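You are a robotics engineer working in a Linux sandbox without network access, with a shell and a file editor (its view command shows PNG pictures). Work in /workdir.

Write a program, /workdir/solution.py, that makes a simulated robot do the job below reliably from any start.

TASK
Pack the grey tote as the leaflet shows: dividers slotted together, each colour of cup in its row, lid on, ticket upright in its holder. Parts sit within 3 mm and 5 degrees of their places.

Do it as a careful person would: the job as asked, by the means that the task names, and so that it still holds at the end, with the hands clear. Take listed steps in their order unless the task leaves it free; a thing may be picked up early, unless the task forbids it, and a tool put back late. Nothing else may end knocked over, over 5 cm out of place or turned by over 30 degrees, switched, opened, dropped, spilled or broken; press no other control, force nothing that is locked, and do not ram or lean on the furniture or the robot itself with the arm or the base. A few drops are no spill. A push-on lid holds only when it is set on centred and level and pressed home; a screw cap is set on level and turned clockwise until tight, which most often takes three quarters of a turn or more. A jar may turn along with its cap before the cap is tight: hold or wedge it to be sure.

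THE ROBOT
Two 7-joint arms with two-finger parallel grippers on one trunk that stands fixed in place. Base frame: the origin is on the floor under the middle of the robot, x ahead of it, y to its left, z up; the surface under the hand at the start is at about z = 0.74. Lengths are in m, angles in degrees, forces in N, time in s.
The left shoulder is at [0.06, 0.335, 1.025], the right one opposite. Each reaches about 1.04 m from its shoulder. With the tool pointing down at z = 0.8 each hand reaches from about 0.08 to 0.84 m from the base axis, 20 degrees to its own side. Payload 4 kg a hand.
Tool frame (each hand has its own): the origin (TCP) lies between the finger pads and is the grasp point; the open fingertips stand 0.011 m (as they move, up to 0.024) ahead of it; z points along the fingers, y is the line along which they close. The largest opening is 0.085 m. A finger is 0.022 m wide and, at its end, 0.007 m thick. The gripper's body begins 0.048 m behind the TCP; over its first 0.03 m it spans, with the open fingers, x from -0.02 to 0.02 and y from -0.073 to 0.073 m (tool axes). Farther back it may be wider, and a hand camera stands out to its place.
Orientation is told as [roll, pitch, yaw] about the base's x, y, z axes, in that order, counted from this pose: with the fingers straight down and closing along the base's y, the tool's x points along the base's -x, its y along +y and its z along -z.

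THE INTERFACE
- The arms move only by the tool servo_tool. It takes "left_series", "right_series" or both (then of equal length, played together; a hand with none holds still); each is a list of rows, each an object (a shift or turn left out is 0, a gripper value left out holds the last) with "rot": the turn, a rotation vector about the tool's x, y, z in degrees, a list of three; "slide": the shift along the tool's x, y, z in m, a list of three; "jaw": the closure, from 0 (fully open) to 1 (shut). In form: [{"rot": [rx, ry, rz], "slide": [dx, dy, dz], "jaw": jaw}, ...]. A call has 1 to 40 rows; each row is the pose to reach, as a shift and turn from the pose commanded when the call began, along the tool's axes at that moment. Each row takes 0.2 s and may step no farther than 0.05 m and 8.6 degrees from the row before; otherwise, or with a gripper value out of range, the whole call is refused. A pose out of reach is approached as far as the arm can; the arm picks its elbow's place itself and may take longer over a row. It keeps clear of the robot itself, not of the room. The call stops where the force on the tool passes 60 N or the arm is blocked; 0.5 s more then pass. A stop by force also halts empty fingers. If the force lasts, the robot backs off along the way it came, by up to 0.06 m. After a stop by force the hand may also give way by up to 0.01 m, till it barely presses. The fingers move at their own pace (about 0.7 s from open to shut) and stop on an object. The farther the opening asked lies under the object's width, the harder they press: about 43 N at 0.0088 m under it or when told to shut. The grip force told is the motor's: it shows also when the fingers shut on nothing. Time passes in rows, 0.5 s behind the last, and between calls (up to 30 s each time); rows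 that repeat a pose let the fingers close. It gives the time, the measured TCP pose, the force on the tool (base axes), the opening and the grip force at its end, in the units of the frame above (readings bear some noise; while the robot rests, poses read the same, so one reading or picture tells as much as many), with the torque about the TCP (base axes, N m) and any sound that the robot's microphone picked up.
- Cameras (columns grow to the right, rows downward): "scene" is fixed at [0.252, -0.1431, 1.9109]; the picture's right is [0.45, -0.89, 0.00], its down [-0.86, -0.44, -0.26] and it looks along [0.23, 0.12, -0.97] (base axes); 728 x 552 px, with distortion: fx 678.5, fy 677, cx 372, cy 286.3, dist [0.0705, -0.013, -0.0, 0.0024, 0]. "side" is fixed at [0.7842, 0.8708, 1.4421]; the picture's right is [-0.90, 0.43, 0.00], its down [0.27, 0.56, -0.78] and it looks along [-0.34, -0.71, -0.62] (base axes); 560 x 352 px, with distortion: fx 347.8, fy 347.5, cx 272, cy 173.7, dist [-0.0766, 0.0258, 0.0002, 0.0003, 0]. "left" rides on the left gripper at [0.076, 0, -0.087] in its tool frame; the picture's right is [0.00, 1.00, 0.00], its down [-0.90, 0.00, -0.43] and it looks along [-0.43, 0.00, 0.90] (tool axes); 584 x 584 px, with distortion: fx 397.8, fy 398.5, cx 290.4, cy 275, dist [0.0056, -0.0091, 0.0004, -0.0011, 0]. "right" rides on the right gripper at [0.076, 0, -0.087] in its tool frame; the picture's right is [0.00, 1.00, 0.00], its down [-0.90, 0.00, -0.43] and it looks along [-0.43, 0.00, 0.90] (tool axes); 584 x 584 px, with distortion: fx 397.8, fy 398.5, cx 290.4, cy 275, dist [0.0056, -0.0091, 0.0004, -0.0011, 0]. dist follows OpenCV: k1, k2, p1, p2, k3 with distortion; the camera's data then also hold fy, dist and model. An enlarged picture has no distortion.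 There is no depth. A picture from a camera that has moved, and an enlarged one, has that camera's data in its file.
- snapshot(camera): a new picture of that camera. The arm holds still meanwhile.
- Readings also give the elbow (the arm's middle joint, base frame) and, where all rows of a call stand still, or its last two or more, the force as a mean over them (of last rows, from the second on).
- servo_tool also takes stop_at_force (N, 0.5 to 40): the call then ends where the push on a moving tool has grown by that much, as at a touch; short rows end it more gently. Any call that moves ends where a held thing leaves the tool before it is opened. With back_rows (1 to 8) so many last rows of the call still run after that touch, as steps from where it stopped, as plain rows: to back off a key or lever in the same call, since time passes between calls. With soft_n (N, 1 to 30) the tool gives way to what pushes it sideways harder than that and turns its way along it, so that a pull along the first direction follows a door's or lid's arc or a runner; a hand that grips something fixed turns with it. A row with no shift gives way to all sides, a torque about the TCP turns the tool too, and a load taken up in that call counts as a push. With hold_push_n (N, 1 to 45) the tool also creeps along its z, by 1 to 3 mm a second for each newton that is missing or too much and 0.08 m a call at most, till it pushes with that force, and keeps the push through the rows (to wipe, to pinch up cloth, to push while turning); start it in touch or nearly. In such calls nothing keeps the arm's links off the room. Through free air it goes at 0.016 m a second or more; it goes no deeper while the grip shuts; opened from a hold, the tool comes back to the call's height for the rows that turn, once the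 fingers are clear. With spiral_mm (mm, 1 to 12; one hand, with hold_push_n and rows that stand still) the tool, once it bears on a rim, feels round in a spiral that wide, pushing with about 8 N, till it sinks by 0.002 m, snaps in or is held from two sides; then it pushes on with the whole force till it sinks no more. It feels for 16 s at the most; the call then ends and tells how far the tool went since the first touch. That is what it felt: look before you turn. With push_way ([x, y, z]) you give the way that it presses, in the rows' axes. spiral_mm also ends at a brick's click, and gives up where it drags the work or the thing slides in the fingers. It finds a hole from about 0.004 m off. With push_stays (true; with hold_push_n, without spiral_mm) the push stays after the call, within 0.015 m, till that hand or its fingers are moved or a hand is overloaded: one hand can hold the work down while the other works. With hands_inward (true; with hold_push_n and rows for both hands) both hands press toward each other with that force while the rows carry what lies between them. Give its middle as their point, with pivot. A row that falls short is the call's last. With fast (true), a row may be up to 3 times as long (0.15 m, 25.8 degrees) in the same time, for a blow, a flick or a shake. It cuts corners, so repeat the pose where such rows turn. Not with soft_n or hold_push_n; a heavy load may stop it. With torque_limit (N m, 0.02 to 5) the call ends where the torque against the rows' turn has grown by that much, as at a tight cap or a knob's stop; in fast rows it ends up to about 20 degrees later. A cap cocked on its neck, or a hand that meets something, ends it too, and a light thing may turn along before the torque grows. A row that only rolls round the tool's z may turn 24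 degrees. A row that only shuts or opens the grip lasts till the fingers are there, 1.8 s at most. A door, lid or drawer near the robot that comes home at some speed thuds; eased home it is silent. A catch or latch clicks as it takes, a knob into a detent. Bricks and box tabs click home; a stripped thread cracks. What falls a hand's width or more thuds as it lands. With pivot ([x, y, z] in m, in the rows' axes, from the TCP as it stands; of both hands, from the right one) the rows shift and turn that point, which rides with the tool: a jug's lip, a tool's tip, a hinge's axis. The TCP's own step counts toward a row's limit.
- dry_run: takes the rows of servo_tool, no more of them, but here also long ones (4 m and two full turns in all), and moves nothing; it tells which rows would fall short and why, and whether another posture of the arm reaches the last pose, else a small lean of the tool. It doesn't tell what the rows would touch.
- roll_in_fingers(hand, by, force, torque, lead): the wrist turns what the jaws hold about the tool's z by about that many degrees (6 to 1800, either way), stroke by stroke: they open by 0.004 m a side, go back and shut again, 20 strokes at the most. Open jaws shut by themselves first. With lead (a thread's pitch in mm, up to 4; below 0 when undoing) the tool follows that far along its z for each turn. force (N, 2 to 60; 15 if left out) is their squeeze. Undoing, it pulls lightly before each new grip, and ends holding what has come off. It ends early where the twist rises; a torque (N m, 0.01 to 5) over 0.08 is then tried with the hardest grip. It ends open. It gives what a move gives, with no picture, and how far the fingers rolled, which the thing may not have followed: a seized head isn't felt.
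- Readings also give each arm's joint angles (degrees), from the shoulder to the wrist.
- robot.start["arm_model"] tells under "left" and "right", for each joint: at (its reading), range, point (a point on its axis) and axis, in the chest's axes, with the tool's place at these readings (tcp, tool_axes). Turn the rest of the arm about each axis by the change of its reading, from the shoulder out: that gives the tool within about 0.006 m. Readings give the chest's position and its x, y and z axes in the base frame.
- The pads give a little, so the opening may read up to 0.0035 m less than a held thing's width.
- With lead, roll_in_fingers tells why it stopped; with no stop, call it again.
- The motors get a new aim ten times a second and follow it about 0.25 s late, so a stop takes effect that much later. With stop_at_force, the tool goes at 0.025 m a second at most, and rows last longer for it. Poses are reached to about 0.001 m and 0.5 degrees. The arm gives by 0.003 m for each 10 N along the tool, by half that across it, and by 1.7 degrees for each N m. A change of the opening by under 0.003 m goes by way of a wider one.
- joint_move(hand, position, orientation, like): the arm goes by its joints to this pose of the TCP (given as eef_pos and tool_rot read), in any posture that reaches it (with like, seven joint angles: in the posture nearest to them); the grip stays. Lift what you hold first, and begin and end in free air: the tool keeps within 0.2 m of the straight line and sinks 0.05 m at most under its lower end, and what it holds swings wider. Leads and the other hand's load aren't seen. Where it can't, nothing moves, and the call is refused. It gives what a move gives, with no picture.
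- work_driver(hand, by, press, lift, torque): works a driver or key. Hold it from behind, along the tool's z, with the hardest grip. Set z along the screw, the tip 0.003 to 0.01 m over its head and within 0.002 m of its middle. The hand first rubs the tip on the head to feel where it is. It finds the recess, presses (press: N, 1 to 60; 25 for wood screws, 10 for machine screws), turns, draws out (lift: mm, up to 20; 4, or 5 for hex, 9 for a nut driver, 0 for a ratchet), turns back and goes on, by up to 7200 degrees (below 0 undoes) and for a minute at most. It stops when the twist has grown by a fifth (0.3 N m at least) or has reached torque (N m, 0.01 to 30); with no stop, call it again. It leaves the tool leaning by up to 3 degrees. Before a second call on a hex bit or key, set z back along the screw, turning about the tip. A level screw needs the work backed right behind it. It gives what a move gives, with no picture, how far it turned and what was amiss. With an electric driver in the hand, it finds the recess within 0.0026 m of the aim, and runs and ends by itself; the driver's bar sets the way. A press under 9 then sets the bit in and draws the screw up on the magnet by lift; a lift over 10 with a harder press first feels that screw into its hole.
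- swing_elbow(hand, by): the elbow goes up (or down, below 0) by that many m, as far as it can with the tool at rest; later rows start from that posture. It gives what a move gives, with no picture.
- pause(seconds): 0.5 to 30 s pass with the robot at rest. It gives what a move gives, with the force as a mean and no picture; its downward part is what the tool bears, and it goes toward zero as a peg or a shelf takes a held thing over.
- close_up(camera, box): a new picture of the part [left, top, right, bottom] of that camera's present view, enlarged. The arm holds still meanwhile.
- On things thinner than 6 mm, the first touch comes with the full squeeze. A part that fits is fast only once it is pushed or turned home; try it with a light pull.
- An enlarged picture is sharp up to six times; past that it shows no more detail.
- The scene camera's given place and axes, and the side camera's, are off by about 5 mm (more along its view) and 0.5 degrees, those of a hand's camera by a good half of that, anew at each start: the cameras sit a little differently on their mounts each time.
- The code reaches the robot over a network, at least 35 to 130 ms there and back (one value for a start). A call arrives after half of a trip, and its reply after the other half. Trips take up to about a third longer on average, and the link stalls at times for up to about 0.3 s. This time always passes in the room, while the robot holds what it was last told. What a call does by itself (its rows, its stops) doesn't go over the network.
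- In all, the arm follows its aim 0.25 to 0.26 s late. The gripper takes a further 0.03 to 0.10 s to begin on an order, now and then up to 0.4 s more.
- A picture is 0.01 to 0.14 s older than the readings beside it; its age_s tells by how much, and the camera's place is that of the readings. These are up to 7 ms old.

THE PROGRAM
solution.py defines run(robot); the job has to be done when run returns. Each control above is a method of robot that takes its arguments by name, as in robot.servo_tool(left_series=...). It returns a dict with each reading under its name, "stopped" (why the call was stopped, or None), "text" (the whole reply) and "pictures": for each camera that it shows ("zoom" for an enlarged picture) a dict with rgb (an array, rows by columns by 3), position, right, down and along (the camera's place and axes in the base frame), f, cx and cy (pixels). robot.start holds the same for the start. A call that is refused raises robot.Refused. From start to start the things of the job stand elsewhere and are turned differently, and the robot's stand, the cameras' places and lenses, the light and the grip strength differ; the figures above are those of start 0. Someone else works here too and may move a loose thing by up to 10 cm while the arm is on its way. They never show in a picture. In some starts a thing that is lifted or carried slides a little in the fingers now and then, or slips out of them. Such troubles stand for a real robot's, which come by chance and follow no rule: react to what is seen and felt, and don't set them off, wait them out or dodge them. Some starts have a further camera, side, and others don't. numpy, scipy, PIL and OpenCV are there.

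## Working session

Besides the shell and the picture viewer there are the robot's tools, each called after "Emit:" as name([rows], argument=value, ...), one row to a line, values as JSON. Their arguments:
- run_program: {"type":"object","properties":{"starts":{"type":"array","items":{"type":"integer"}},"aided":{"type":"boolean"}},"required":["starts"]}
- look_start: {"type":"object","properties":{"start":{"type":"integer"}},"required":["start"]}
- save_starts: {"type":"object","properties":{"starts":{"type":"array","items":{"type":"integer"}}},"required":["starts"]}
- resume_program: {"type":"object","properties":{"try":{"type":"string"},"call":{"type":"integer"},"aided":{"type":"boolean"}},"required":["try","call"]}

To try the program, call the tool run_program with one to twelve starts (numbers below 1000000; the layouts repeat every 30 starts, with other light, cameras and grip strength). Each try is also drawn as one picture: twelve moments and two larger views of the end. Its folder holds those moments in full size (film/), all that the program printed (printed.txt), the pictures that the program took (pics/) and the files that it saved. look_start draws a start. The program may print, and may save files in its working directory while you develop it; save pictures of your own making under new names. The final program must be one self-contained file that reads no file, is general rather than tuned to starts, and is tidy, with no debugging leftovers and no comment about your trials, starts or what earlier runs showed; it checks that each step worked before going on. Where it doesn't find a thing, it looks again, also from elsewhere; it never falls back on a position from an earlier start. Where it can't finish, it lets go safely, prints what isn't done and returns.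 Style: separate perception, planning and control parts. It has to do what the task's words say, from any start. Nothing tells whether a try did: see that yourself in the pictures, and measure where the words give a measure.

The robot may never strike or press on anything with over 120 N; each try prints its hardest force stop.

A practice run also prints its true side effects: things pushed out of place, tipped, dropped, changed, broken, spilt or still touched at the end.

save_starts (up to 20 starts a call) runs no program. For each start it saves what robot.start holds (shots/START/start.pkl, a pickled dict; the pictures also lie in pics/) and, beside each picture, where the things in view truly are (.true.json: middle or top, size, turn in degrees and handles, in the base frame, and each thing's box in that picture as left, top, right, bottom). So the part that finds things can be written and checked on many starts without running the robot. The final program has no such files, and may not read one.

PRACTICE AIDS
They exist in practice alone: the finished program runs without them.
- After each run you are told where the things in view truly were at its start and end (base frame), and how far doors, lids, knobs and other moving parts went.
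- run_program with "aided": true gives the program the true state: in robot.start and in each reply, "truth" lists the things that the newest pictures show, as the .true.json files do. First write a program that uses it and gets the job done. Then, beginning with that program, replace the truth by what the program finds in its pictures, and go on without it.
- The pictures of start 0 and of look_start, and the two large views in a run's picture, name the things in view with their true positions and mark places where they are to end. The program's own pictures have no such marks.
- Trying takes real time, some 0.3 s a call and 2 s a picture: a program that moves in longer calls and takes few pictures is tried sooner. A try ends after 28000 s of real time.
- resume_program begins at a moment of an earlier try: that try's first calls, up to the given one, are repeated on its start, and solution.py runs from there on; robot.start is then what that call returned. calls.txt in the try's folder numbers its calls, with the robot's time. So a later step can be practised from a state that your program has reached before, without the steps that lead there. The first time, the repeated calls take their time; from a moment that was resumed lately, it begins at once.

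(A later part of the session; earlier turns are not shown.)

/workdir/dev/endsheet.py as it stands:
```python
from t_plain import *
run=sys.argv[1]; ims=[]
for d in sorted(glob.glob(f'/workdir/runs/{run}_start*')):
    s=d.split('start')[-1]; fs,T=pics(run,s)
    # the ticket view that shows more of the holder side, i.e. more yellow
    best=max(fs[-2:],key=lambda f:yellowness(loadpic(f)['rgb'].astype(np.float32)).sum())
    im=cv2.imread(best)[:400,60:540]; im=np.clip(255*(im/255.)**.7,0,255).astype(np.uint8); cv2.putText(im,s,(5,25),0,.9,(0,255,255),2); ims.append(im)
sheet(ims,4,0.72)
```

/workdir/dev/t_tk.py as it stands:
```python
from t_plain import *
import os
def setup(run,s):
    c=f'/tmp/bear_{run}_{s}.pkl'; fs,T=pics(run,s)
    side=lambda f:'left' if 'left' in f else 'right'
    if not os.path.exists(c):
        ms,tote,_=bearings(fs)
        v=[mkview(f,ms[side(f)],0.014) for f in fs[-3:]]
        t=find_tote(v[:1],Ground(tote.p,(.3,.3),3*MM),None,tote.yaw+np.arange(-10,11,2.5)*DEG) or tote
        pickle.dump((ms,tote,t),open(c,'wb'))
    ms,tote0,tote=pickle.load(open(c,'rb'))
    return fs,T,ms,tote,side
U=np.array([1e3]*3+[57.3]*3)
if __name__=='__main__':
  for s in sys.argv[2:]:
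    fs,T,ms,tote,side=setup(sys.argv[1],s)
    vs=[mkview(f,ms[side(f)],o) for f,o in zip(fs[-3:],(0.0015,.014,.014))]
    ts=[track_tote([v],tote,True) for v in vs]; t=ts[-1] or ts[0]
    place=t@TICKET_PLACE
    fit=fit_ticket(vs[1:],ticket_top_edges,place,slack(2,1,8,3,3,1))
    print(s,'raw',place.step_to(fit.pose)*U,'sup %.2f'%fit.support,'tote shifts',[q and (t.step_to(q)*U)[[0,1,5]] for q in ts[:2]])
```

Emit:
run_program(starts=[408,409,410,411,412,413,414,415,416,417,418,419])

```text
start 408: the program ran to its end; ended at 1084 s after 661 calls; force stops 0; side effects: none; picture: runs/047_start408/film.png
truly, at the start (base frame, m): grey tote middle [0.606, 0.039, 0.769], turned 82.0 degrees; long divider middle [0.512, 0.354, 0.766], turned -88.0 degrees; long divider middle [0.539, 0.355, 0.766], turned -88.0 degrees; short divider middle [0.432, 0.389, 0.766], turned -88.0 degrees; short divider middle [0.458, 0.39, 0.766], turned -88.0 degrees; short divider middle [0.486, 0.353, 0.766], turned -88.0 degrees; white tasting cup middle [0.754, -0.354, 0.771], turned -174.0 degrees; white tasting cup middle [0.534, -0.253, 0.771], turned 74.0 degrees; white tasting cup middle [0.64, -0.138, 0.763], turned -92.0 degrees; white tasting cup middle [0.769, -0.447, 0.763], turned -19.0 degrees; green tasting cup middle [0.448, 0.016, 0.763], turned 99.0 degrees; green tasting cup middle [0.608, -0.23, 0.771], turned -154.0 degrees; green tasting cup middle [0.593, -0.476, 0.763], turned 9.0 degrees; green tasting cup middle [0.757, -0.242, 0.771], turned 104.0 degrees; blue tasting cup middle [0.648, -0.299, 0.771], turned -94.0 degrees; blue tasting cup middle [0.682, -0.486, 0.761], turned -160.0 degrees
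truly, at the end (base frame, m): grey tote middle [0.608, 0.032, 0.769], turned 82.0 degrees; long divider middle [0.576, 0.036, 0.762], turned 82.0 degrees; long divider middle [0.634, 0.028, 0.762], turned 82.0 degrees; short divider middle [0.605, 0.032, 0.762], turned 172.0 degrees; short divider middle [0.597, -0.026, 0.762], turned 172.0 degrees; short divider middle [0.613, 0.09, 0.762], turned 172.0 degrees; white tasting cup middle [0.658, -0.006, 0.767], turned -161.0 degrees; white tasting cup middle [0.65, -0.062, 0.767], turned 111.0 degrees; white tasting cup middle [0.676, 0.11, 0.767], turned -112.0 degrees; white tasting cup middle [0.666, 0.052, 0.767], turned 40.0 degrees; green tasting cup middle [0.608, 0.062, 0.767], turned 69.0 degrees; green tasting cup middle [0.6, 0.003, 0.767], turned 153.0 degrees; green tasting cup middle [0.617, 0.118, 0.767], turned -175.0 degrees; blue tasting cup middle [0.534, -0.046, 0.767], turned -35.0 degrees; blue tasting cup middle [0.56, 0.128, 0.767], turned 65.0 degrees; blue tasting cup middle [0.543, 0.013, 0.767], turned -9.0 degrees
The tote is packed.

start 409: the program ran to its end; ended at 1052 s after 636 calls; force stops 0; side effects: none; picture: runs/047_start409/film.png
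truly, at the start (base frame, m): grey tote middle [0.653, 0.096, 0.769], turned -91.0 degrees; long divider middle [0.627, 0.424, 0.766], turned -86.0 degrees; long divider middle [0.653, 0.425, 0.766], turned -86.0 degrees; short divider middle [0.545, 0.456, 0.766], turned -86.0 degrees; short divider middle [0.571, 0.457, 0.766], turned -86.0 degrees; short divider middle [0.6, 0.422, 0.766], turned -86.0 degrees; white tasting cup middle [0.674, -0.43, 0.763], turned 141.0 degrees; white tasting cup middle [0.556, -0.242, 0.771], turned -169.0 degrees; white tasting cup middle [0.775, -0.409, 0.763], turned 175.0 degrees; white tasting cup middle [0.852, -0.16, 0.771], turned -59.0 degrees; green tasting cup middle [0.654, -0.248, 0.771], turned -87.0 degrees; green tasting cup middle [0.742, -0.315, 0.771], turned -113.0 degrees; green tasting cup middle [0.727, -0.081, 0.763], turned -33.0 degrees; green tasting cup middle [0.658, -0.347, 0.771], turned -6.0 degrees; blue tasting cup middle [1.003, -0.343, 0.763], turned 91.0 degrees; blue tasting cup middle [0.57, -0.072, 0.763], turned 87.0 degrees
truly, at the end (base frame, m): grey tote middle [0.654, 0.1, 0.769], turned -90.0 degrees; long divider middle [0.687, 0.1, 0.762], turned 90.0 degrees; long divider middle [0.629, 0.1, 0.762], turned 89.0 degrees; short divider middle [0.658, 0.1, 0.762], turned 180.0 degrees; short divider middle [0.658, 0.157, 0.762], turned 180.0 degrees; short divider middle [0.657, 0.042, 0.762], turned 180.0 degrees; white tasting cup middle [0.601, 0.188, 0.767], turned -83.0 degrees; white tasting cup middle [0.6, 0.129, 0.767], turned -35.0 degrees; white tasting cup middle [0.598, 0.073, 0.767], turned -10.0 degrees; white tasting cup middle [0.599, 0.013, 0.767], turned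 52.0 degrees; green tasting cup middle [0.658, 0.129, 0.767], turned -13.0 degrees; green tasting cup middle [0.657, 0.07, 0.767], turned -25.0 degrees; green tasting cup middle [0.656, 0.012, 0.767], turned -129.0 degrees; green tasting cup middle [0.658, 0.188, 0.767], turned 106.0 degrees; blue tasting cup middle [0.716, 0.011, 0.767], turned 77.0 degrees; blue tasting cup middle [0.715, 0.128, 0.767], turned 132.0 degrees
a green cup: the fingers missed the green cup
a green cup: the green cup is no longer where it was
The tote is packed.

start 410: the program ran to its end; ended at 1261 s after 750 calls; force stops 0; side effects: none; picture: runs/047_start410/film.png
truly, at the start (base frame, m): grey tote middle [0.527, 0.06, 0.769], turned 172.0 degrees; long divider middle [0.509, 0.414, 0.766], turned -91.0 degrees; long divider middle [0.535, 0.413, 0.766], turned -91.0 degrees; short divider middle [0.429, 0.452, 0.766], turned -91.0 degrees; short divider middle [0.456, 0.452, 0.766], turned -91.0 degrees; short divider middle [0.482, 0.414, 0.766], turned -91.0 degrees; white tasting cup middle [0.383, -0.438, 0.763], turned 15.0 degrees; white tasting cup middle [0.521, -0.208, 0.771], turned 106.0 degrees; white tasting cup middle [0.449, -0.099, 0.763], turned 75.0 degrees; white tasting cup middle [0.503, -0.486, 0.763], turned 117.0 degrees; green tasting cup middle [0.356, -0.211, 0.761], turned 76.0 degrees; green tasting cup middle [0.696, -0.097, 0.763], turned -4.0 degrees; green tasting cup middle [0.893, -0.32, 0.763], turned 179.0 degrees; green tasting cup middle [0.701, 0.032, 0.763], turned 82.0 degrees; blue tasting cup middle [0.686, -0.477, 0.761], turned -3.0 degrees; blue tasting cup middle [0.613, -0.293, 0.771], turned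 -31.0 degrees
truly, at the end (base frame, m): grey tote middle [0.526, 0.058, 0.769], turned 172.0 degrees; long divider middle [0.521, 0.026, 0.762], turned 172.0 degrees; long divider middle [0.529, 0.084, 0.762], turned 172.0 degrees; short divider middle [0.525, 0.055, 0.762], turned 81.0 degrees; short divider middle [0.583, 0.046, 0.762], turned 82.0 degrees; short divider middle [0.467, 0.064, 0.762], turned -98.0 degrees; white tasting cup middle [0.447, 0.126, 0.767], turned 7.0 degrees; white tasting cup middle [0.621, 0.1, 0.767], turned 13.0 degrees; white tasting cup middle [0.504, 0.117, 0.767], turned 111.0 degrees; white tasting cup middle [0.562, 0.108, 0.767], turned -115.0 degrees; green tasting cup middle [0.439, 0.068, 0.767], turned 5.0 degrees; green tasting cup middle [0.611, 0.042, 0.767], turned 29.0 degrees; green tasting cup middle [0.497, 0.058, 0.767], turned 34.0 degrees; green tasting cup middle [0.554, 0.051, 0.767], turned 96.0 degrees; blue tasting cup middle [0.487, 0.001, 0.767], turned -46.0 degrees; blue tasting cup middle [0.603, -0.015, 0.767], turned -19.0 degrees
a green cup: the green cup is no longer where it was
The tote is packed.

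start 411: the program ran to its end; ended at 1093 s after 705 calls; force stops 0; side effects: none; picture: runs/047_start411/film.png
truly, at the start (base frame, m): grey tote middle [0.541, -0.006, 0.769], turned -134.0 degrees; long divider middle [0.519, 0.325, 0.766], turned -86.0 degrees; long divider middle [0.546, 0.327, 0.766], turned -86.0 degrees; short divider middle [0.437, 0.356, 0.766], turned -86.0 degrees; short divider middle [0.464, 0.358, 0.766], turned -86.0 degrees; short divider middle [0.493, 0.323, 0.766], turned -86.0 degrees; white tasting cup middle [0.424, -0.301, 0.763], turned -125.0 degrees; white tasting cup middle [0.516, -0.463, 0.763], turned 137.0 degrees; white tasting cup middle [0.908, -0.365, 0.763], turned 126.0 degrees; white tasting cup middle [0.628, -0.369, 0.771], turned -117.0 degrees; green tasting cup middle [0.472, -0.194, 0.771], turned -1.0 degrees; green tasting cup middle [0.642, -0.282, 0.771], turned -171.0 degrees; green tasting cup middle [0.64, -0.473, 0.763], turned 15.0 degrees; green tasting cup middle [0.508, -0.259, 0.771], turned -179.0 degrees; blue tasting cup middle [0.43, -0.414, 0.763], turned -15.0 degrees; blue tasting cup middle [0.737, -0.221, 0.771], turned 107.0 degrees
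truly, at the end (base frame, m): grey tote middle [0.548, -0.004, 0.769], turned -135.0 degrees; long divider middle [0.571, -0.027, 0.762], turned 45.0 degrees; long divider middle [0.529, 0.013, 0.762], turned 45.0 degrees; short divider middle [0.55, -0.006, 0.762], turned -45.0 degrees; short divider middle [0.591, 0.034, 0.762], turned -45.0 degrees; short divider middle [0.508, -0.048, 0.762], turned -45.0 degrees; white tasting cup middle [0.488, 0.015, 0.767], turned -147.0 degrees; white tasting cup middle [0.571, 0.097, 0.767], turned -88.0 degrees; white tasting cup middle [0.448, -0.029, 0.767], turned -168.0 degrees; white tasting cup middle [0.529, 0.056, 0.767], turned 62.0 degrees; green tasting cup middle [0.488, -0.069, 0.767], turned 110.0 degrees; green tasting cup middle [0.529, -0.026, 0.767], turned -59.0 degrees; green tasting cup middle [0.611, 0.056, 0.767], turned 166.0 degrees; green tasting cup middle [0.571, 0.015, 0.767], turned -157.0 degrees; blue tasting cup middle [0.53, -0.11, 0.767], turned 98.0 degrees; blue tasting cup middle [0.654, 0.015, 0.767], turned 177.0 degrees
a blue cup: no arm can bring a blue cup to its place
a green cup: the green cup does not come to sit in its place
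The tote is packed.

start 412: the program ran to its end; ended at 1138 s after 689 calls; force stops 0; side effects: none; picture: runs/047_start412/film.png
truly, at the start (base frame, m): grey tote middle [0.574, 0.024, 0.769], turned -112.0 degrees; long divider middle [0.509, 0.397, 0.766], turned -90.0 degrees; long divider middle [0.536, 0.397, 0.766], turned -90.0 degrees; short divider middle [0.429, 0.433, 0.766], turned -90.0 degrees; short divider middle [0.456, 0.434, 0.766], turned -90.0 degrees; short divider middle [0.483, 0.396, 0.766], turned -90.0 degrees; white tasting cup middle [0.357, -0.381, 0.761], turned -84.0 degrees; white tasting cup middle [0.476, -0.393, 0.771], turned 175.0 degrees; white tasting cup middle [0.506, -0.183, 0.771], turned -85.0 degrees; white tasting cup middle [0.635, -0.46, 0.763], turned 91.0 degrees; green tasting cup middle [0.372, -0.223, 0.763], turned -159.0 degrees; green tasting cup middle [0.548, -0.311, 0.771], turned -8.0 degrees; green tasting cup middle [0.613, -0.222, 0.771], turned -177.0 degrees; green tasting cup middle [0.707, -0.203, 0.771], turned -98.0 degrees; blue tasting cup middle [0.51, -0.479, 0.763], turned 125.0 degrees; blue tasting cup middle [0.377, -0.304, 0.763], turned 176.0 degrees
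truly, at the end (base frame, m): grey tote middle [0.576, 0.033, 0.769], turned -112.0 degrees; long divider middle [0.606, 0.021, 0.762], turned 68.0 degrees; long divider middle [0.552, 0.043, 0.762], turned 68.0 degrees; short divider middle [0.579, 0.031, 0.762], turned 158.0 degrees; short divider middle [0.601, 0.086, 0.762], turned 158.0 degrees; short divider middle [0.557, -0.022, 0.762], turned 158.0 degrees; white tasting cup middle [0.494, -0.028, 0.767], turned -7.0 degrees; white tasting cup middle [0.536, 0.081, 0.767], turned -138.0 degrees; white tasting cup middle [0.514, 0.027, 0.767], turned -61.0 degrees; white tasting cup middle [0.557, 0.134, 0.767], turned -112.0 degrees; green tasting cup middle [0.547, -0.048, 0.767], turned -115.0 degrees; green tasting cup middle [0.59, 0.059, 0.767], turned -45.0 degrees; green tasting cup middle [0.569, 0.004, 0.767], turned 36.0 degrees; blue tasting cup middle [0.623, -0.017, 0.767], turned -101.0 degrees; blue tasting cup middle [0.644, 0.038, 0.767], turned -49.0 degrees; blue tasting cup middle [0.6, -0.07, 0.767], turned 89.0 degrees
a blue cup: the fingers missed the blue cup
a blue cup: the blue cup is no longer where it was
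The tote is packed.

start 413: the program ran to its end; ended at 1144 s after 703 calls; force stops 0; side effects: none; picture: runs/047_start413/film.png
truly, at the start (base frame, m): grey tote middle [0.602, 0.136, 0.769], turned -1.0 degrees; long divider middle [0.461, 0.41, 0.766], turned -90.0 degrees; long divider middle [0.488, 0.411, 0.766], turned -90.0 degrees; short divider middle [0.382, 0.448, 0.766], turned -90.0 degrees; short divider middle [0.408, 0.448, 0.766], turned -90.0 degrees; short divider middle [0.435, 0.41, 0.766], turned -90.0 degrees; white tasting cup middle [0.379, -0.29, 0.763], turned 26.0 degrees; white tasting cup middle [0.711, -0.438, 0.763], turned -93.0 degrees; white tasting cup middle [0.702, -0.026, 0.763], turned 116.0 degrees; white tasting cup middle [0.713, -0.367, 0.771], turned 5.0 degrees; green tasting cup middle [0.61, -0.177, 0.771], turned -82.0 degrees; green tasting cup middle [0.454, -0.343, 0.771], turned 109.0 degrees; green tasting cup middle [0.459, -0.257, 0.771], turned 24.0 degrees; green tasting cup middle [0.55, -0.103, 0.763], turned -175.0 degrees; blue tasting cup middle [0.534, -0.312, 0.771], turned -97.0 degrees; blue tasting cup middle [0.435, -0.063, 0.763], turned 0.0 degrees
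truly, at the end (base frame, m): grey tote middle [0.602, 0.133, 0.769], turned 0.0 degrees; long divider middle [0.603, 0.165, 0.762], turned 180.0 degrees; long divider middle [0.602, 0.108, 0.762], turned 180.0 degrees; short divider middle [0.602, 0.137, 0.762], turned 90.0 degrees; short divider middle [0.544, 0.137, 0.762], turned 90.0 degrees; short divider middle [0.661, 0.136, 0.762], turned 90.0 degrees; white tasting cup middle [0.689, 0.079, 0.767], turned -76.0 degrees; white tasting cup middle [0.573, 0.079, 0.767], turned -48.0 degrees; white tasting cup middle [0.631, 0.078, 0.767], turned 65.0 degrees; white tasting cup middle [0.515, 0.079, 0.767], turned 91.0 degrees; green tasting cup middle [0.515, 0.138, 0.767], turned -61.0 degrees; green tasting cup middle [0.631, 0.138, 0.767], turned 108.0 degrees; green tasting cup middle [0.69, 0.137, 0.767], turned 134.0 degrees; green tasting cup middle [0.573, 0.137, 0.767], turned -38.0 degrees; blue tasting cup middle [0.515, 0.195, 0.767], turned 105.0 degrees; blue tasting cup middle [0.632, 0.196, 0.767], turned 160.0 degrees
The tote is packed.

start 414: the program ran to its end; ended at 1111 s after 677 calls; force stops 0; side effects: none; picture: runs/047_start414/film.png
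truly, at the start (base frame, m): grey tote middle [0.598, -0.037, 0.769], turned 4.0 degrees; long divider middle [0.48, 0.252, 0.766], turned -88.0 degrees; long divider middle [0.506, 0.252, 0.766], turned -88.0 degrees; short divider middle [0.399, 0.286, 0.766], turned -88.0 degrees; short divider middle [0.425, 0.287, 0.766], turned -88.0 degrees; short divider middle [0.453, 0.251, 0.766], turned -88.0 degrees; white tasting cup middle [0.641, -0.57, 0.763], turned -115.0 degrees; white tasting cup middle [0.68, -0.234, 0.763], turned -56.0 degrees; white tasting cup middle [0.399, -0.109, 0.763], turned 95.0 degrees; white tasting cup middle [0.86, -0.349, 0.763], turned -28.0 degrees; green tasting cup middle [0.511, -0.324, 0.771], turned 134.0 degrees; green tasting cup middle [0.526, -0.456, 0.771], turned 157.0 degrees; green tasting cup middle [0.588, -0.35, 0.771], turned -113.0 degrees; green tasting cup middle [0.737, -0.551, 0.763], turned 113.0 degrees; blue tasting cup middle [0.52, -0.549, 0.763], turned -130.0 degrees; blue tasting cup middle [0.401, -0.451, 0.771], turned -171.0 degrees
truly, at the end (base frame, m): grey tote middle [0.602, -0.034, 0.769], turned 4.0 degrees; long divider middle [0.6, -0.002, 0.762], turned 4.0 degrees; long divider middle [0.604, -0.06, 0.762], turned 4.0 degrees; short divider middle [0.602, -0.031, 0.762], turned -86.0 degrees; short divider middle [0.544, -0.035, 0.762], turned -86.0 degrees; short divider middle [0.66, -0.027, 0.762], turned -86.0 degrees; white tasting cup middle [0.634, -0.087, 0.767], turned 82.0 degrees; white tasting cup middle [0.578, -0.091, 0.767], turned -171.0 degrees; white tasting cup middle [0.694, -0.082, 0.767], turned -96.0 degrees; green tasting cup middle [0.631, -0.029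, 0.767], turned -64.0 degrees; green tasting cup middle [0.689, -0.024, 0.767], turned 164.0 degrees; blue tasting cup middle [0.568, 0.024, 0.767], turned -163.0 degrees; blue tasting cup middle [0.626, 0.029, 0.767], turned -9.0 degrees; blue tasting cup middle [0.684, 0.034, 0.767], turned -162.0 degrees; tote lid middle [0.603, -0.031, 0.807], turned 4.0 degrees; yellow ticket middle [0.609, -0.12, 0.786], turned -176.0 degrees
a short divider: the short divider slipped in the fingers
a white cup: the fingers missed the white cup
a white cup: the white cup is no longer where it was
The tote is packed.

start 415: the program ran to its end; ended at 993 s after 581 calls; force stops 0; side effects: none; picture: runs/047_start415/film.png
truly, at the start (base frame, m): grey tote middle [0.644, -0.029, 0.769], turned 87.0 degrees; long divider middle [0.527, 0.318, 0.766], turned -92.0 degrees; long divider middle [0.553, 0.317, 0.766], turned -92.0 degrees; short divider middle [0.448, 0.358, 0.766], turned -92.0 degrees; short divider middle [0.475, 0.357, 0.766], turned -92.0 degrees; short divider middle [0.5, 0.319, 0.766], turned -92.0 degrees; white tasting cup middle [0.458, -0.344, 0.771], turned 44.0 degrees; white tasting cup middle [0.701, -0.538, 0.763], turned 66.0 degrees; white tasting cup middle [0.615, -0.23, 0.771], turned 149.0 degrees; white tasting cup middle [0.624, -0.513, 0.763], turned -85.0 degrees; green tasting cup middle [0.482, -0.17, 0.763], turned -158.0 degrees; green tasting cup middle [0.868, -0.367, 0.763], turned -174.0 degrees; green tasting cup middle [0.826, -0.457, 0.761], turned -79.0 degrees; green tasting cup middle [0.665, -0.433, 0.771], turned -89.0 degrees; blue tasting cup middle [0.677, -0.341, 0.771], turned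 -109.0 degrees; blue tasting cup middle [0.566, -0.354, 0.771], turned 69.0 degrees
truly, at the end (base frame, m): grey tote middle [0.648, -0.03, 0.769], turned 87.0 degrees; long divider middle [0.617, -0.028, 0.762], turned -93.0 degrees; long divider middle [0.674, -0.031, 0.762], turned -93.0 degrees; short divider middle [0.645, -0.03, 0.762], turned 177.0 degrees; short divider middle [0.643, -0.087, 0.762], turned 177.0 degrees; short divider middle [0.648, 0.028, 0.762], turned -3.0 degrees; white tasting cup middle [0.709, 0.055, 0.767], turned 172.0 degrees; white tasting cup middle [0.705, -0.004, 0.767], turned 175.0 degrees; white tasting cup middle [0.701, -0.061, 0.767], turned 168.0 degrees; white tasting cup middle [0.699, -0.12, 0.767], turned -84.0 degrees; green tasting cup middle [0.641, -0.116, 0.767], turned -49.0 degrees; green tasting cup middle [0.647, -0.001, 0.767], turned -177.0 degrees; green tasting cup middle [0.65, 0.058, 0.767], turned 8.0 degrees; green tasting cup middle [0.643, -0.059, 0.767], turned -47.0 degrees; blue tasting cup middle [0.582, -0.114, 0.767], turned -25.0 degrees; blue tasting cup middle [0.591, 0.06, 0.767], turned 155.0 degrees
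a blue cup: the fingers missed the blue cup
a blue cup: the blue cup is no longer where it was
The tote is packed.

start 416: the program ran to its end; ended at 1049 s after 649 calls; force stops 0; side effects: none; picture: runs/047_start416/film.png
truly, at the start (base frame, m): grey tote middle [0.532, -0.041, 0.769], turned 7.0 degrees; long divider middle [0.477, 0.346, 0.766], turned -89.0 degrees; long divider middle [0.504, 0.346, 0.766], turned -89.0 degrees; short divider middle [0.397, 0.382, 0.766], turned -89.0 degrees; short divider middle [0.424, 0.382, 0.766], turned -89.0 degrees; short divider middle [0.451, 0.345, 0.766], turned -89.0 degrees; white tasting cup middle [0.594, -0.537, 0.763], turned 163.0 degrees; white tasting cup middle [0.48, -0.418, 0.771], turned -16.0 degrees; white tasting cup middle [0.371, -0.26, 0.763], turned -93.0 degrees; white tasting cup middle [0.737, -0.517, 0.763], turned -34.0 degrees; green tasting cup middle [0.475, -0.33, 0.771], turned -66.0 degrees; green tasting cup middle [0.816, -0.391, 0.763], turned 150.0 degrees; green tasting cup middle [0.499, -0.532, 0.763], turned -37.0 degrees; green tasting cup middle [0.566, -0.434, 0.771], turned 151.0 degrees; blue tasting cup middle [0.415, -0.536, 0.763], turned 170.0 degrees; blue tasting cup middle [0.372, -0.364, 0.763], turned 157.0 degrees
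truly, at the end (base frame, m): grey tote middle [0.541, -0.039, 0.769], turned 7.0 degrees; long divider middle [0.537, -0.007, 0.762], turned -173.0 degrees; long divider middle [0.544, -0.065, 0.762], turned -173.0 degrees; short divider middle [0.541, -0.036, 0.762], turned 97.0 degrees; short divider middle [0.484, -0.043, 0.762], turned 97.0 degrees; short divider middle [0.599, -0.029, 0.762], turned 97.0 degrees; white tasting cup middle [0.461, -0.103, 0.767], turned -100.0 degrees; white tasting cup middle [0.576, -0.091, 0.767], turned 145.0 degrees; white tasting cup middle [0.634, -0.083, 0.767], turned 87.0 degrees; white tasting cup middle [0.519, -0.096, 0.767], turned -4.0 degrees; green tasting cup middle [0.569, -0.033, 0.767], turned -36.0 degrees; green tasting cup middle [0.628, -0.026, 0.767], turned 142.0 degrees; green tasting cup middle [0.455, -0.047, 0.767], turned 39.0 degrees; green tasting cup middle [0.512, -0.039, 0.767], turned -157.0 degrees; blue tasting cup middle [0.506, 0.019, 0.767], turned 179.0 degrees; blue tasting cup middle [0.621, 0.032, 0.767], turned 141.0 degrees
a long divider: the long divider slipped in the fingers
The tote is packed.

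start 417: the program ran to its end; ended at 1092 s after 625 calls; force stops 0; side effects: none; picture: runs/047_start417/film.png
truly, at the start (base frame, m): grey tote middle [0.542, 0.038, 0.769], turned -91.0 degrees; long divider middle [0.482, 0.354, 0.766], turned -91.0 degrees; long divider middle [0.508, 0.353, 0.766], turned -91.0 degrees; short divider middle [0.403, 0.393, 0.766], turned -91.0 degrees; short divider middle [0.429, 0.392, 0.766], turned -91.0 degrees; short divider middle [0.455, 0.354, 0.766], turned -91.0 degrees; white tasting cup middle [0.614, -0.459, 0.763], turned -20.0 degrees; white tasting cup middle [0.439, -0.424, 0.771], turned -92.0 degrees; white tasting cup middle [0.388, -0.038, 0.763], turned -44.0 degrees; white tasting cup middle [0.739, -0.444, 0.763], turned -69.0 degrees; green tasting cup middle [0.488, -0.241, 0.771], turned -93.0 degrees; green tasting cup middle [0.605, -0.24, 0.771], turned -96.0 degrees; green tasting cup middle [0.702, -0.199, 0.771], turned -3.0 degrees; green tasting cup middle [0.461, -0.133, 0.763], turned -130.0 degrees; blue tasting cup middle [0.37, -0.467, 0.763], turned -87.0 degrees; blue tasting cup middle [0.847, -0.253, 0.763], turned -56.0 degrees
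truly, at the end (base frame, m): grey tote middle [0.543, 0.043, 0.769], turned -91.0 degrees; long divider middle [0.575, 0.043, 0.762], turned -91.0 degrees; long divider middle [0.517, 0.044, 0.762], turned 89.0 degrees; short divider middle [0.546, 0.043, 0.762], turned 179.0 degrees; short divider middle [0.547, 0.101, 0.762], turned 179.0 degrees; short divider middle [0.544, -0.014, 0.762], turned 179.0 degrees; white tasting cup middle [0.488, 0.073, 0.767], turned -23.0 degrees; white tasting cup middle [0.487, -0.043, 0.767], turned 86.0 degrees; white tasting cup middle [0.487, 0.017, 0.767], turned -72.0 degrees; white tasting cup middle [0.488, 0.133, 0.767], turned 158.0 degrees; green tasting cup middle [0.544, -0.044, 0.767], turned 62.0 degrees; green tasting cup middle [0.547, 0.071, 0.767], turned 60.0 degrees; green tasting cup middle [0.547, 0.131, 0.767], turned 152.0 degrees; green tasting cup middle [0.545, 0.014, 0.767], turned -107.0 degrees; blue tasting cup middle [0.603, 0.013, 0.767], turned 17.0 degrees; blue tasting cup middle [0.603, -0.046, 0.767], turned -107.0 degrees
a long divider: the long divider slipped in the fingers
The tote is packed.

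start 418: the program ran to its end; ended at 960 s after 574 calls; force stops 0; side effects: none; picture: runs/047_start418/film.png
truly, at the start (base frame, m): grey tote middle [0.594, 0.033, 0.769], turned -89.0 degrees; long divider middle [0.466, 0.357, 0.766], turned -91.0 degrees; long divider middle [0.492, 0.357, 0.766], turned -91.0 degrees; short divider middle [0.387, 0.397, 0.766], turned -91.0 degrees; short divider middle [0.414, 0.396, 0.766], turned -91.0 degrees; short divider middle [0.439, 0.358, 0.766], turned -91.0 degrees; white tasting cup middle [0.662, -0.145, 0.763], turned -166.0 degrees; white tasting cup middle [0.649, -0.49, 0.763], turned -8.0 degrees; white tasting cup middle [0.493, -0.137, 0.763], turned -153.0 degrees; white tasting cup middle [0.579, -0.399, 0.771], turned -150.0 degrees; green tasting cup middle [0.77, -0.278, 0.763], turned 87.0 degrees; green tasting cup middle [0.558, -0.317, 0.771], turned -7.0 degrees; green tasting cup middle [0.53, -0.481, 0.763], turned 174.0 degrees; green tasting cup middle [0.446, -0.318, 0.771], turned -124.0 degrees; blue tasting cup middle [0.436, -0.42, 0.771], turned -22.0 degrees; blue tasting cup middle [0.422, 0.017, 0.763], turned -20.0 degrees
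truly, at the end (base frame, m): grey tote middle [0.599, 0.025, 0.769], turned -89.0 degrees; long divider middle [0.631, 0.026, 0.762], turned 91.0 degrees; long divider middle [0.573, 0.025, 0.762], turned 91.0 degrees; short divider middle [0.602, 0.025, 0.762], turned -179.0 degrees; short divider middle [0.601, 0.083, 0.762], turned -179.0 degrees; short divider middle [0.602, -0.033, 0.762], turned -179.0 degrees; white tasting cup middle [0.544, -0.005, 0.767], turned -139.0 degrees; white tasting cup middle [0.543, 0.111, 0.767], turned 172.0 degrees; white tasting cup middle [0.545, -0.063, 0.767], turned -84.0 degrees; white tasting cup middle [0.544, 0.053, 0.767], turned -82.0 degrees; green tasting cup middle [0.602, -0.063, 0.767], turned 70.0 degrees; green tasting cup middle [0.602, 0.053, 0.767], turned 151.0 degrees; green tasting cup middle [0.601, 0.113, 0.767], turned -4.0 degrees; green tasting cup middle [0.602, -0.003, 0.767], turned -147.0 degrees; blue tasting cup middle [0.659, 0.056, 0.767], turned 66.0 degrees; blue tasting cup middle [0.659, 0.112, 0.767], turned 138.0 degrees
The tote is packed.

start 419: the program ran to its end; ended at 1177 s after 715 calls; force stops 0; side effects: none; picture: runs/047_start419/film.png
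truly, at the start (base frame, m): grey tote middle [0.647, 0.129, 0.769], turned 2.0 degrees; long divider middle [0.53, 0.516, 0.766], turned -92.0 degrees; long divider middle [0.557, 0.515, 0.766], turned -92.0 degrees; short divider middle [0.452, 0.556, 0.766], turned -92.0 degrees; short divider middle [0.479, 0.555, 0.766], turned -92.0 degrees; short divider middle [0.504, 0.517, 0.766], turned -92.0 degrees; white tasting cup middle [0.552, -0.142, 0.771], turned -11.0 degrees; white tasting cup middle [0.51, -0.018, 0.763], turned -119.0 degrees; white tasting cup middle [0.453, -0.328, 0.771], turned 125.0 degrees; white tasting cup middle [0.729, -0.151, 0.771], turned 13.0 degrees; green tasting cup middle [0.595, -0.042, 0.763], turned -55.0 degrees; green tasting cup middle [0.921, -0.278, 0.763], turned -53.0 degrees; green tasting cup middle [0.824, -0.308, 0.763], turned 139.0 degrees; green tasting cup middle [0.419, -0.102, 0.763], turned -117.0 degrees; blue tasting cup middle [0.418, -0.238, 0.763], turned -166.0 degrees; blue tasting cup middle [0.474, 0.118, 0.763], turned -178.0 degrees
truly, at the end (base frame, m): grey tote middle [0.649, 0.126, 0.769], turned 2.0 degrees; long divider middle [0.648, 0.158, 0.762], turned -179.0 degrees; long divider middle [0.65, 0.1, 0.762], turned -178.0 degrees; short divider middle [0.649, 0.129, 0.762], turned 92.0 degrees; short divider middle [0.591, 0.127, 0.762], turned 92.0 degrees; short divider middle [0.707, 0.13, 0.762], turned 92.0 degrees; white tasting cup middle [0.563, 0.068, 0.767], turned 59.0 degrees; white tasting cup middle [0.621, 0.07, 0.767], turned 135.0 degrees; white tasting cup middle [0.738, 0.075, 0.767], turned 53.0 degrees; white tasting cup middle [0.681, 0.073, 0.767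], turned 61.0 degrees; green tasting cup middle [0.562, 0.126, 0.767], turned -78.0 degrees; green tasting cup middle [0.737, 0.131, 0.767], turned 81.0 degrees; green tasting cup middle [0.677, 0.131, 0.767], turned -169.0 degrees; green tasting cup middle [0.62, 0.129, 0.767], turned -70.0 degrees; blue tasting cup middle [0.733, 0.189, 0.767], turned 173.0 degrees; blue tasting cup middle [0.56, 0.184, 0.767], turned 94.0 degrees
a blue cup: no arm can bring a blue cup to its place
The tote is packed.
```

```bash
cd /workdir; cat > dev/truth047.txt <<'E'
408 T0.608,0.032,82 L0.576,0.036 L0.634,0.028 S0.605,0.032 S0.597,-0.026 S0.613,0.09 w0.658,-0.006 w0.65,-0.062 w0.676,0.11 w0.666,0.052 g0.608,0.062 g0.6,0.003 g0.617,0.118 b0.534,-0.046 b0.56,0.128 b0.543,0.013
409 T0.654,0.1,-90 L0.687,0.1 L0.629,0.1 S0.658,0.1 S0.658,0.157 S0.657,0.042 w0.601,0.188 w0.6,0.129 w0.598,0.073 w0.599,0.013 g0.658,0.129 g0.657,0.07 g0.656,0.012 g0.658,0.188 b0.716,0.011 b0.715,0.128
410 T0.526,0.058,172 L0.521,0.026 L0.529,0.084 S0.525,0.055 S0.583,0.046 S0.467,0.064 w0.447,0.126 w0.621,0.1 w0.504,0.117 w0.562,0.108 g0.439,0.068 g0.611,0.042 g0.497,0.058 g0.554,0.051 b0.487,0.001 b0.603,-0.015
411 T0.548,-0.004,-135 L0.571,-0.027 L0.529,0.013 S0.55,-0.006 S0.591,0.034 S0.508,-0.048 w0.488,0.015 w0.571,0.097 w0.448,-0.029 w0.529,0.056 g0.488,-0.069 g0.529,-0.026 g0.611,0.056 g0.571,0.015 b0.53,-0.11 b0.654,0.015
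412 T0.576,0.033,-112 L0.606,0.021 L0.552,0.043 S0.579,0.031 S0.601,0.086 S0.557,-0.022 w0.494,-0.028 w0.536,0.081 w0.514,0.027 w0.557,0.134 g0.547,-0.048 g0.59,0.059 g0.569,0.004 b0.623,-0.017 b0.644,0.038 b0.6,-0.07
413 T0.602,0.133,0 L0.603,0.165 L0.602,0.108 S0.602,0.137 S0.544,0.137 S0.661,0.136 w0.689,0.079 w0.573,0.079 w0.631,0.078 w0.515,0.079 g0.515,0.138 g0.631,0.138 g0.69,0.137 g0.573,0.137 b0.515,0.195 b0.632,0.196
414 T0.602,-0.034,4 L0.6,-0.002 L0.604,-0.06 S0.602,-0.031 S0.544,-0.035 S0.66,-0.027 w0.634,-0.087 w0.578,-0.091 w0.694,-0.082 g0.631,-0.029 g0.689,-0.024 b0.568,0.024 b0.626,0.029 b0.684,0.034 D0.603,-0.031
415 T0.648,-0.03,87 L0.617,-0.028 L0.674,-0.031 S0.645,-0.03 S0.643,-0.087 S0.648,0.028 w0.709,0.055 w0.705,-0.004 w0.701,-0.061 w0.699,-0.12 g0.641,-0.116 g0.647,-0.001 g0.65,0.058 g0.643,-0.059 b0.582,-0.114 b0.591,0.06
416 T0.541,-0.039,7 L0.537,-0.007 L0.544,-0.065 S0.541,-0.036 S0.484,-0.043 S0.599,-0.029 w0.461,-0.103 w0.576,-0.091 w0.634,-0.083 w0.519,-0.096 g0.569,-0.033 g0.628,-0.026 g0.455,-0.047 g0.512,-0.039 b0.506,0.019 b0.621,0.032
417 T0.543,0.043,-91 L0.575,0.043 L0.517,0.044 S0.546,0.043 S0.547,0.101 S0.544,-0.014 w0.488,0.073 w0.487,-0.043 w0.487,0.017 w0.488,0.133 g0.544,-0.044 g0.547,0.071 g0.547,0.131 g0.545,0.014 b0.603,0.013 b0.603,-0.046
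418 T0.599,0.025,-89 L0.631,0.026 L0.573,0.025 S0.602,0.025 S0.601,0.083 S0.602,-0.033 w0.544,-0.005 w0.543,0.111 w0.545,-0.063 w0.544,0.053 g0.602,-0.063 g0.602,0.053 g0.601,0.113 g0.602,-0.003 b0.659,0.056 b0.659,0.112
419 T0.649,0.126,2 L0.648,0.158 L0.65,0.1 S0.649,0.129 S0.591,0.127 S0.707,0.13 w0.563,0.068 w0.621,0.07 w0.738,0.075 w0.681,0.073 g0.562,0.126 g0.737,0.131 g0.677,0.131 g0.62,0.129 b0.733,0.189 b0.56,0.184
E
cat dev/endcheck.py; python3 dev/endcheck.py dev/truth047.txt; cd dev; python3 endsheet.py 047; python3 t_tk.py 047 408 409 410 411 412 413 414 415 416 417 418 419 | cut -c1-60
```

```text
import sys,numpy as np
PL={'L':[(0,29),(0,-29)],'S':[(x,0) for x in(-58,0,58)],'D':[(0,0)],'K':[(0,-90.4)],'T':[(0,-3.5)]}
for c,y in (('b',58),('g',0),('w',-58)): PL[c]=[(x,y) for x in(-87,-29,29,87)]
def R(a): return np.array([[np.cos(a),-np.sin(a)],[np.sin(a),np.cos(a)]])
allc=[]
for ln in open(sys.argv[1]):
    s,*it=ln.split(); it=[(i[0],np.array(i[1:].split(','),float)) for i in it]
    a0=np.radians(it[0][1][2]); best=None
    # tote pose within its rounding, chosen by the dividers only
    for da in np.radians(np.linspace(-.5,.5,11)):
      for dx in (-.5,-.25,0,.25,.5):
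        for dy in (-.5,-.25,0,.25,.5):
            a=a0+da; o=it[0][1][:2]+(dx,dy)+R(a)@(0,3.5)
            e=[(k,min(np.linalg.norm((p[:2]-o)@R(a)-q) for q in PL[k])) for k,p in it[1:]]
            c=sum(d*d for k,d in e if k in 'LS')
            if best is None or c<best[0]: best=c,e
    e=best[1]; cups=[d for k,d in e if k in 'bgw']; allc+=cups
    print(s,'div max %.1f'%max(d for k,d in e if k in 'LS'),'cups',np.round(sorted(cups)[::-1][:4],1),[(k,round(d,1)) for k,d in e if k in 'DK'])
print('cups mean %.2f max %.2f'%(np.mean(allc),max(allc)))
408 div max 25.0 cups [68.3 68.3 68.2 61. ] []
409 div max 25.0 cups [68.4 68.4 61.2 61.2] []
410 div max 25.0 cups [68.3 68.2 61.  61. ] []
411 div max 24.8 cups [68.5 68.5 61.  61. ] []
412 div max 24.9 cups [68.5 68.4 68.4 61. ] []
413 div max 25.0 cups [68.4 68.4 61.2 61.2] []
414 div max 25.0 cups [68.2 68.2 68.2 61. ] [('D', np.float64(4.1))]
415 div max 25.0 cups [68.3 68.2 61.  61. ] []
416 div max 25.0 cups [68.3 68.2 61.  61. ] []
417 div max 25.0 cups [68.3 68.3 61.2 61.1] []
418 div max 25.0 cups [68.3 68.3 61.2 61.1] []
419 div max 25.0 cups [68.3 68.3 61.2 61.1] []
cups mean 50.78 max 68.54
408 raw [ 0.16  0.12 -0.9  -0.27  0.12  0.06] sup 0.92 tote 
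409 raw [ 0.06  0.17  0.3   0.56 -0.03  0.06] sup 0.94 tote 
410 raw [ 0.08  0.05 -0.35  0.18  0.07  0.27] sup 0.90 tote 
411 raw [-0.98 -0.08 -0.84  0.41  0.07 -0.1 ] sup 0.91 tote 
412 raw [ 1.16  0.04 -0.47  0.46  0.17  0.07] sup 0.94 tote 
413 raw [ 0.    0.05  0.72  0.25 -0.09  0.14] sup 0.96 tote 
414 raw [-0.94  0.04 -1.52  0.36 -0.1   0.15] sup 0.88 tote 
415 raw [ 0.08  0.14  0.02 -0.32 -0.04  0.02] sup 0.91 tote 
416 raw [ 0.38  0.07 -1.18  0.24 -0.2  -0.03] sup 0.83 tote 
417 raw [-0.34 -0.01 -0.46  0.27 -0.03  0.09] sup 0.94 tote 
418 raw [-0.52  0.17  0.34  0.21  0.05  0.18] sup 0.85 tote 
419 raw [-1.5   0.02 -0.96  1.33 -0.08  0.15] sup 0.78 tote 
```

```bash
cd /workdir; head -2 dev/truth046.txt; python3 - <<'E'
out=[]
for ln in open('dev/truth047.txt'):
    s,*it=ln.split(); row=[s]
    for i in it:
        v=i[1:].split(',')
        row.append(i[0]+','.join([str(round(float(x)*1000)) for x in v[:2]]+v[2:]))
    out.append(' '.join(row))
open('dev/truth047.txt','w').write('\n'.join(out)+'\n')
E
head -1 dev/truth047.txt; python3 dev/endcheck.py dev/truth047.txt; cat dev/t_tk.py | head -50
```

```text
396 T688,-43,79 L657,-37 L714,-48 S685,-42 S674,-100 S697,14 w748,-25 w759,33 w726,-140 g691,-15 g668,-128 g702,42 b612,-117 b623,-59 b633,-3 D686,-42
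397 T516,75,-90 L549,75 L491,75 S520,75 S519,133 S519,17 w462,46 w461,104 w461,-12 w460,163 g519,163 g519,47 g519,104 g520,-13 b578,-12 b577,104
408 T608,32,82 L576,36 L634,28 S605,32 S597,-26 S613,90 w658,-6 w650,-62 w676,110 w666,52 g608,62 g600,3 g617,118 b534,-46 b560,128 b543,13
408 div max 0.6 cups [1.9 1.9 1.6 1.6] []
409 div max 0.7 cups [2.4 1.6 1.4 1.3] []
410 div max 0.8 cups [1.5 1.5 1.2 0.9] []
411 div max 1.0 cups [1.9 1.9 1.3 1.3] []
412 div max 0.7 cups [1.9 1.4 1.3 1.3] []
413 div max 0.7 cups [1.8 1.8 1.5 1.3] []
414 div max 0.2 cups [1.6 1.5 1.4 1.1] [('D', np.float64(1.0))]
415 div max 1.0 cups [2.1 1.3 1.1 1.1] []
416 div max 0.6 cups [1.3 1.2 1.2 1.1] []
417 div max 0.8 cups [2.5 1.5 1.4 1.4] []
418 div max 0.7 cups [1.6 1.3 1.3 0.9] []
419 div max 0.6 cups [1.9 1.6 1.5 1.3] []
cups mean 1.04 max 2.45
from t_plain import *
import os
def setup(run,s):
    c=f'/tmp/bear_{run}_{s}.pkl'; fs,T=pics(run,s)
    side=lambda f:'left' if 'left' in f else 'right'
    if not os.path.exists(c):
        ms,tote,_=bearings(fs)
        v=[mkview(f,ms[side(f)],0.014) for f in fs[-3:]]
        t=find_tote(v[:1],Ground(tote.p,(.3,.3),3*MM),None,tote.yaw+np.arange(-10,11,2.5)*DEG) or tote
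        pickle.dump((ms,tote,t),open(c,'wb'))
    ms,tote0,tote=pickle.load(open(c,'rb'))
    return fs,T,ms,tote,side
U=np.array([1e3]*3+[57.3]*3)
if __name__=='__main__':
  for s in sys.argv[2:]:
    fs,T,ms,tote,side=setup(sys.argv[1],s)
    vs=[mkview(f,ms[side(f)],o) for f,o in zip(fs[-3:],(0.0015,.014,.014))]
    ts=[track_tote([v],tote,True) for v in vs]; t=ts[-1] or ts[0]
    place=t@TICKET_PLACE
    fit=fit_ticket(vs[1:],ticket_top_edges,place,slack(2,1,8,3,3,1))
    print(s,'raw',place.step_to(fit.pose)*U,'sup %.2f'%fit.support,'tote shifts',[q and (t.step_to(q)*U)[[0,1,5]] for q in ts[:2]])
```

View /workdir/v/a.png

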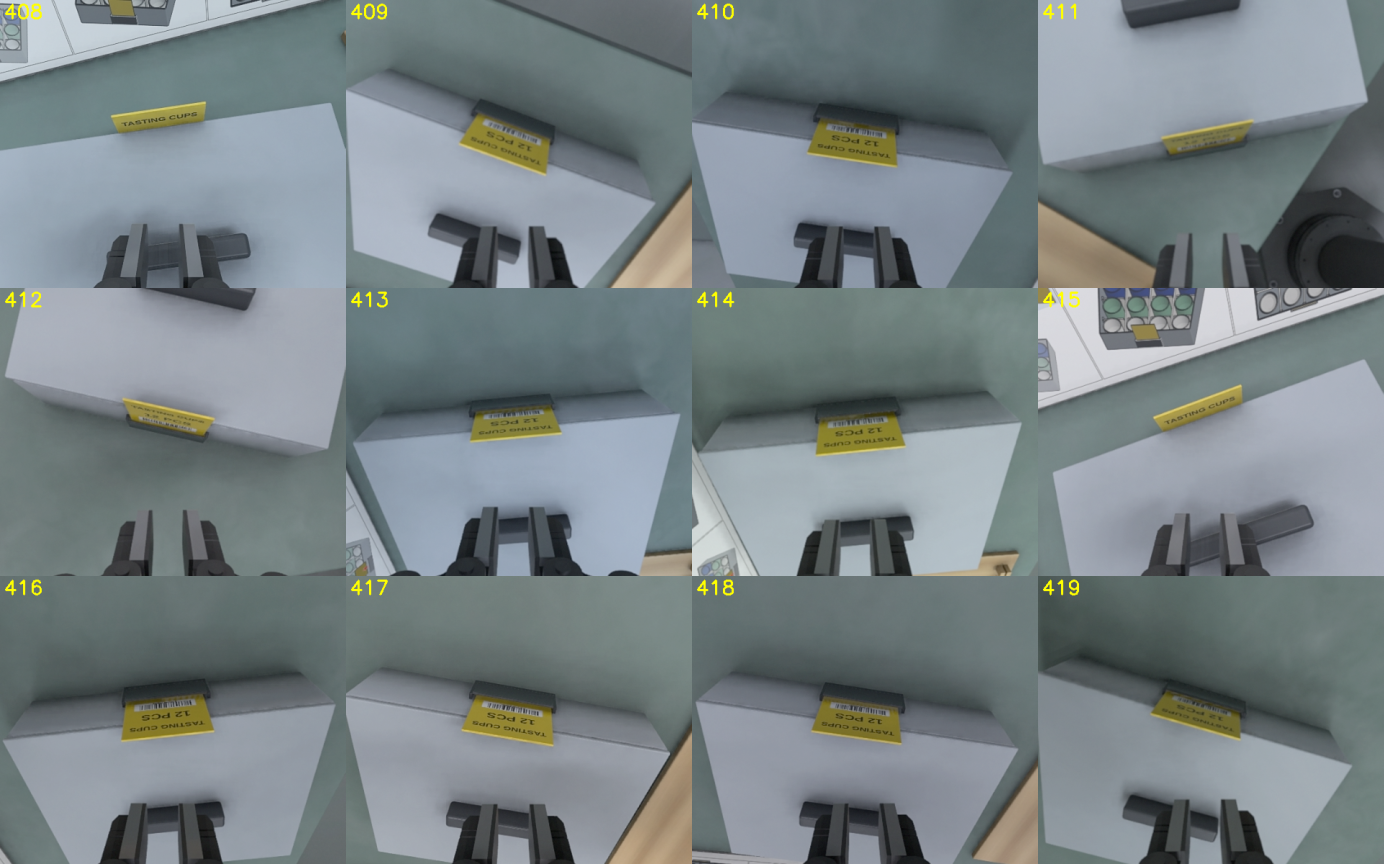

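```bash
cd /workdir; cat dev/endsheet.py; ls dev | tr '\n' ' '; echo; ls runs/047_start411 runs/047_start411/film; ls runs/047_start411/pics | grep png | tail -30 | tr '\n' ' '; cat runs/047_start411/printed.txt; grep -n "def " src/j_job.py
```

```text
from t_plain import *
run=sys.argv[1]; ims=[]
for d in sorted(glob.glob(f'/workdir/runs/{run}_start*')):
    s=d.split('start')[-1]; fs,T=pics(run,s)
    # the ticket view that shows more of the holder side, i.e. more yellow
    best=max(fs[-2:],key=lambda f:yellowness(loadpic(f)['rgb'].astype(np.float32)).sum())
    im=cv2.imread(best)[:400,60:540]; im=np.clip(255*(im/255.)**.7,0,255).astype(np.uint8); cv2.putText(im,s,(5,25),0,.9,(0,255,255),2); ims.append(im)
sheet(ims,4,0.72)
L.sh base.py baseq.py build.sh cal0.py cal0L.npy cal1.py calx.py ctx.sh desc.py divbias.py drift.py ed.py endcheck.py endsheet.py ev.sh lint.py m1.py m2.py meas.py mkresume.py mkscenes.py mont.py note.md resid.py resid2.py scenes solution_034.py sum.sh t.py t_201.py t_203.py t_226.py t_231.py t_316.py t_317.py t_329.py t_acc.py t_bias.py t_cal.py t_cast.py t_cast2.py t_end.py t_ev.py t_ev2.py t_fetch.py t_flats.py t_free.py t_ghost.py t_ghost2.py t_ho.py t_lean.py t_lid.py t_plain.py t_rim.py t_rim2.py t_rim3.py t_scoop.py t_seek.py t_stage.py t_stage2.py t_stage3.py t_stage4.py t_stage5.py t_stray.py t_stray2.py t_ticket.py t_ticket2.py t_ticket3.py t_ticket4.py t_tk.py t_win.py truth034.txt truth038.txt truth039.txt truth042.txt truth043.txt truth044.txt truth045.txt truth046.txt truth047.txt util.py x_catch.py x_collect.py x_debug.py x_drops.py x_ends.py x_first.py x_lean.py x_probe.py x_reach.py x_resume.py x_slips.py 
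runs/047_start411:
calls.txt
film
film.png
pics
printed.txt
solution.py

runs/047_start411/film:
00_0s.png
01_49s.png
02_88s.png
03_138s.png
04_196s.png
05_273s.png
06_337s.png
07_473s.png
08_649s.png
09_804s.png
10_939s.png
11_1093s.png
505_right.png 508_right.png 525_right.png 531_right.png 534_right.png 549_right.png 561_right.png 564_right.png 576_right.png 591_right.png 595_right.png 610_right.png 628_right.png 631_right.png 653_right.png 661_right.png 666_right.png 668_right.png 670_right.png 673_left.png 676_left.png 678_left.png 696_left.png 698_left.png 700_left.png 703_left.png 705_left.png 719_left.png 757_left.png 759_left.png a blue cup: no arm can bring a blue cup to its place
a green cup: the green cup does not come to sit in its place
The tote is packed.
15:def towards(side, pose, axis):
21:def broadside(pose):
33:    def __init__(self, mover):
37:    def sweep(self):
45:    def orbit(self, side):
53:    def get_bearings(self):
73:    def find_holder(self, views):
82:    def take_stock(self, views):
100:    def look_again(self):
105:    def views_across(self, spot, yaw):
112:    def seek_plate(self, kind):
128:    def search(self, part, origin=None):
136:    def parts(self, name):
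146:    def follow_tote(self, arm, view):
156:    def look_at_tote(self, arm, distance=0.36, twists=None):
166:    def close_views(self, arm, part):
175:    def measure(self, part, views):
186:    def inspect(self, part):
210:    def survey_cups(self):
231:    def __init__(self, robot):
237:    def steps(self):
248:    def begin(self):
254:    def draw_tote_near(self):
266:    def pack(self, name, place, put_in):
275:    def fill(self, name, place, put_in):
283:    def sits(self, place, within):
293:    def check_cups(self):
307:    def choose(self, name, place):
327:    def take(self, transfer, place=None):
348:    def grasp(self, arm, grip, pose, clearance, name, up=Z):
362:    def rake(self, transfer):
374:    def hand_over(self, giver, place):
404:    def step_back(self, arm, opening):
411:    def release(self, arm, place=None):
417:    def free(self, arm):
423:    def set_down(self, arm, pose, place=None):
433:    def bring(self, arm, put):
445:    def slot_divider(self, arm, put):
455:    def tamp(self, divider):
466:    def stand_cup(self, arm, put):
476:    def put_lid_on(self, arm, put):
487:    def slide_ticket_in(self, arm, put):
501:    def regroup(self, trouble):
517:    def take_back(self, arm, errand):
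523:    def put_down(arm, _):
527:    def write_off(self, arm, errand):
538:    def attempt(self, name, step):
550:    def withdraw(self):
558:def run(robot):
```

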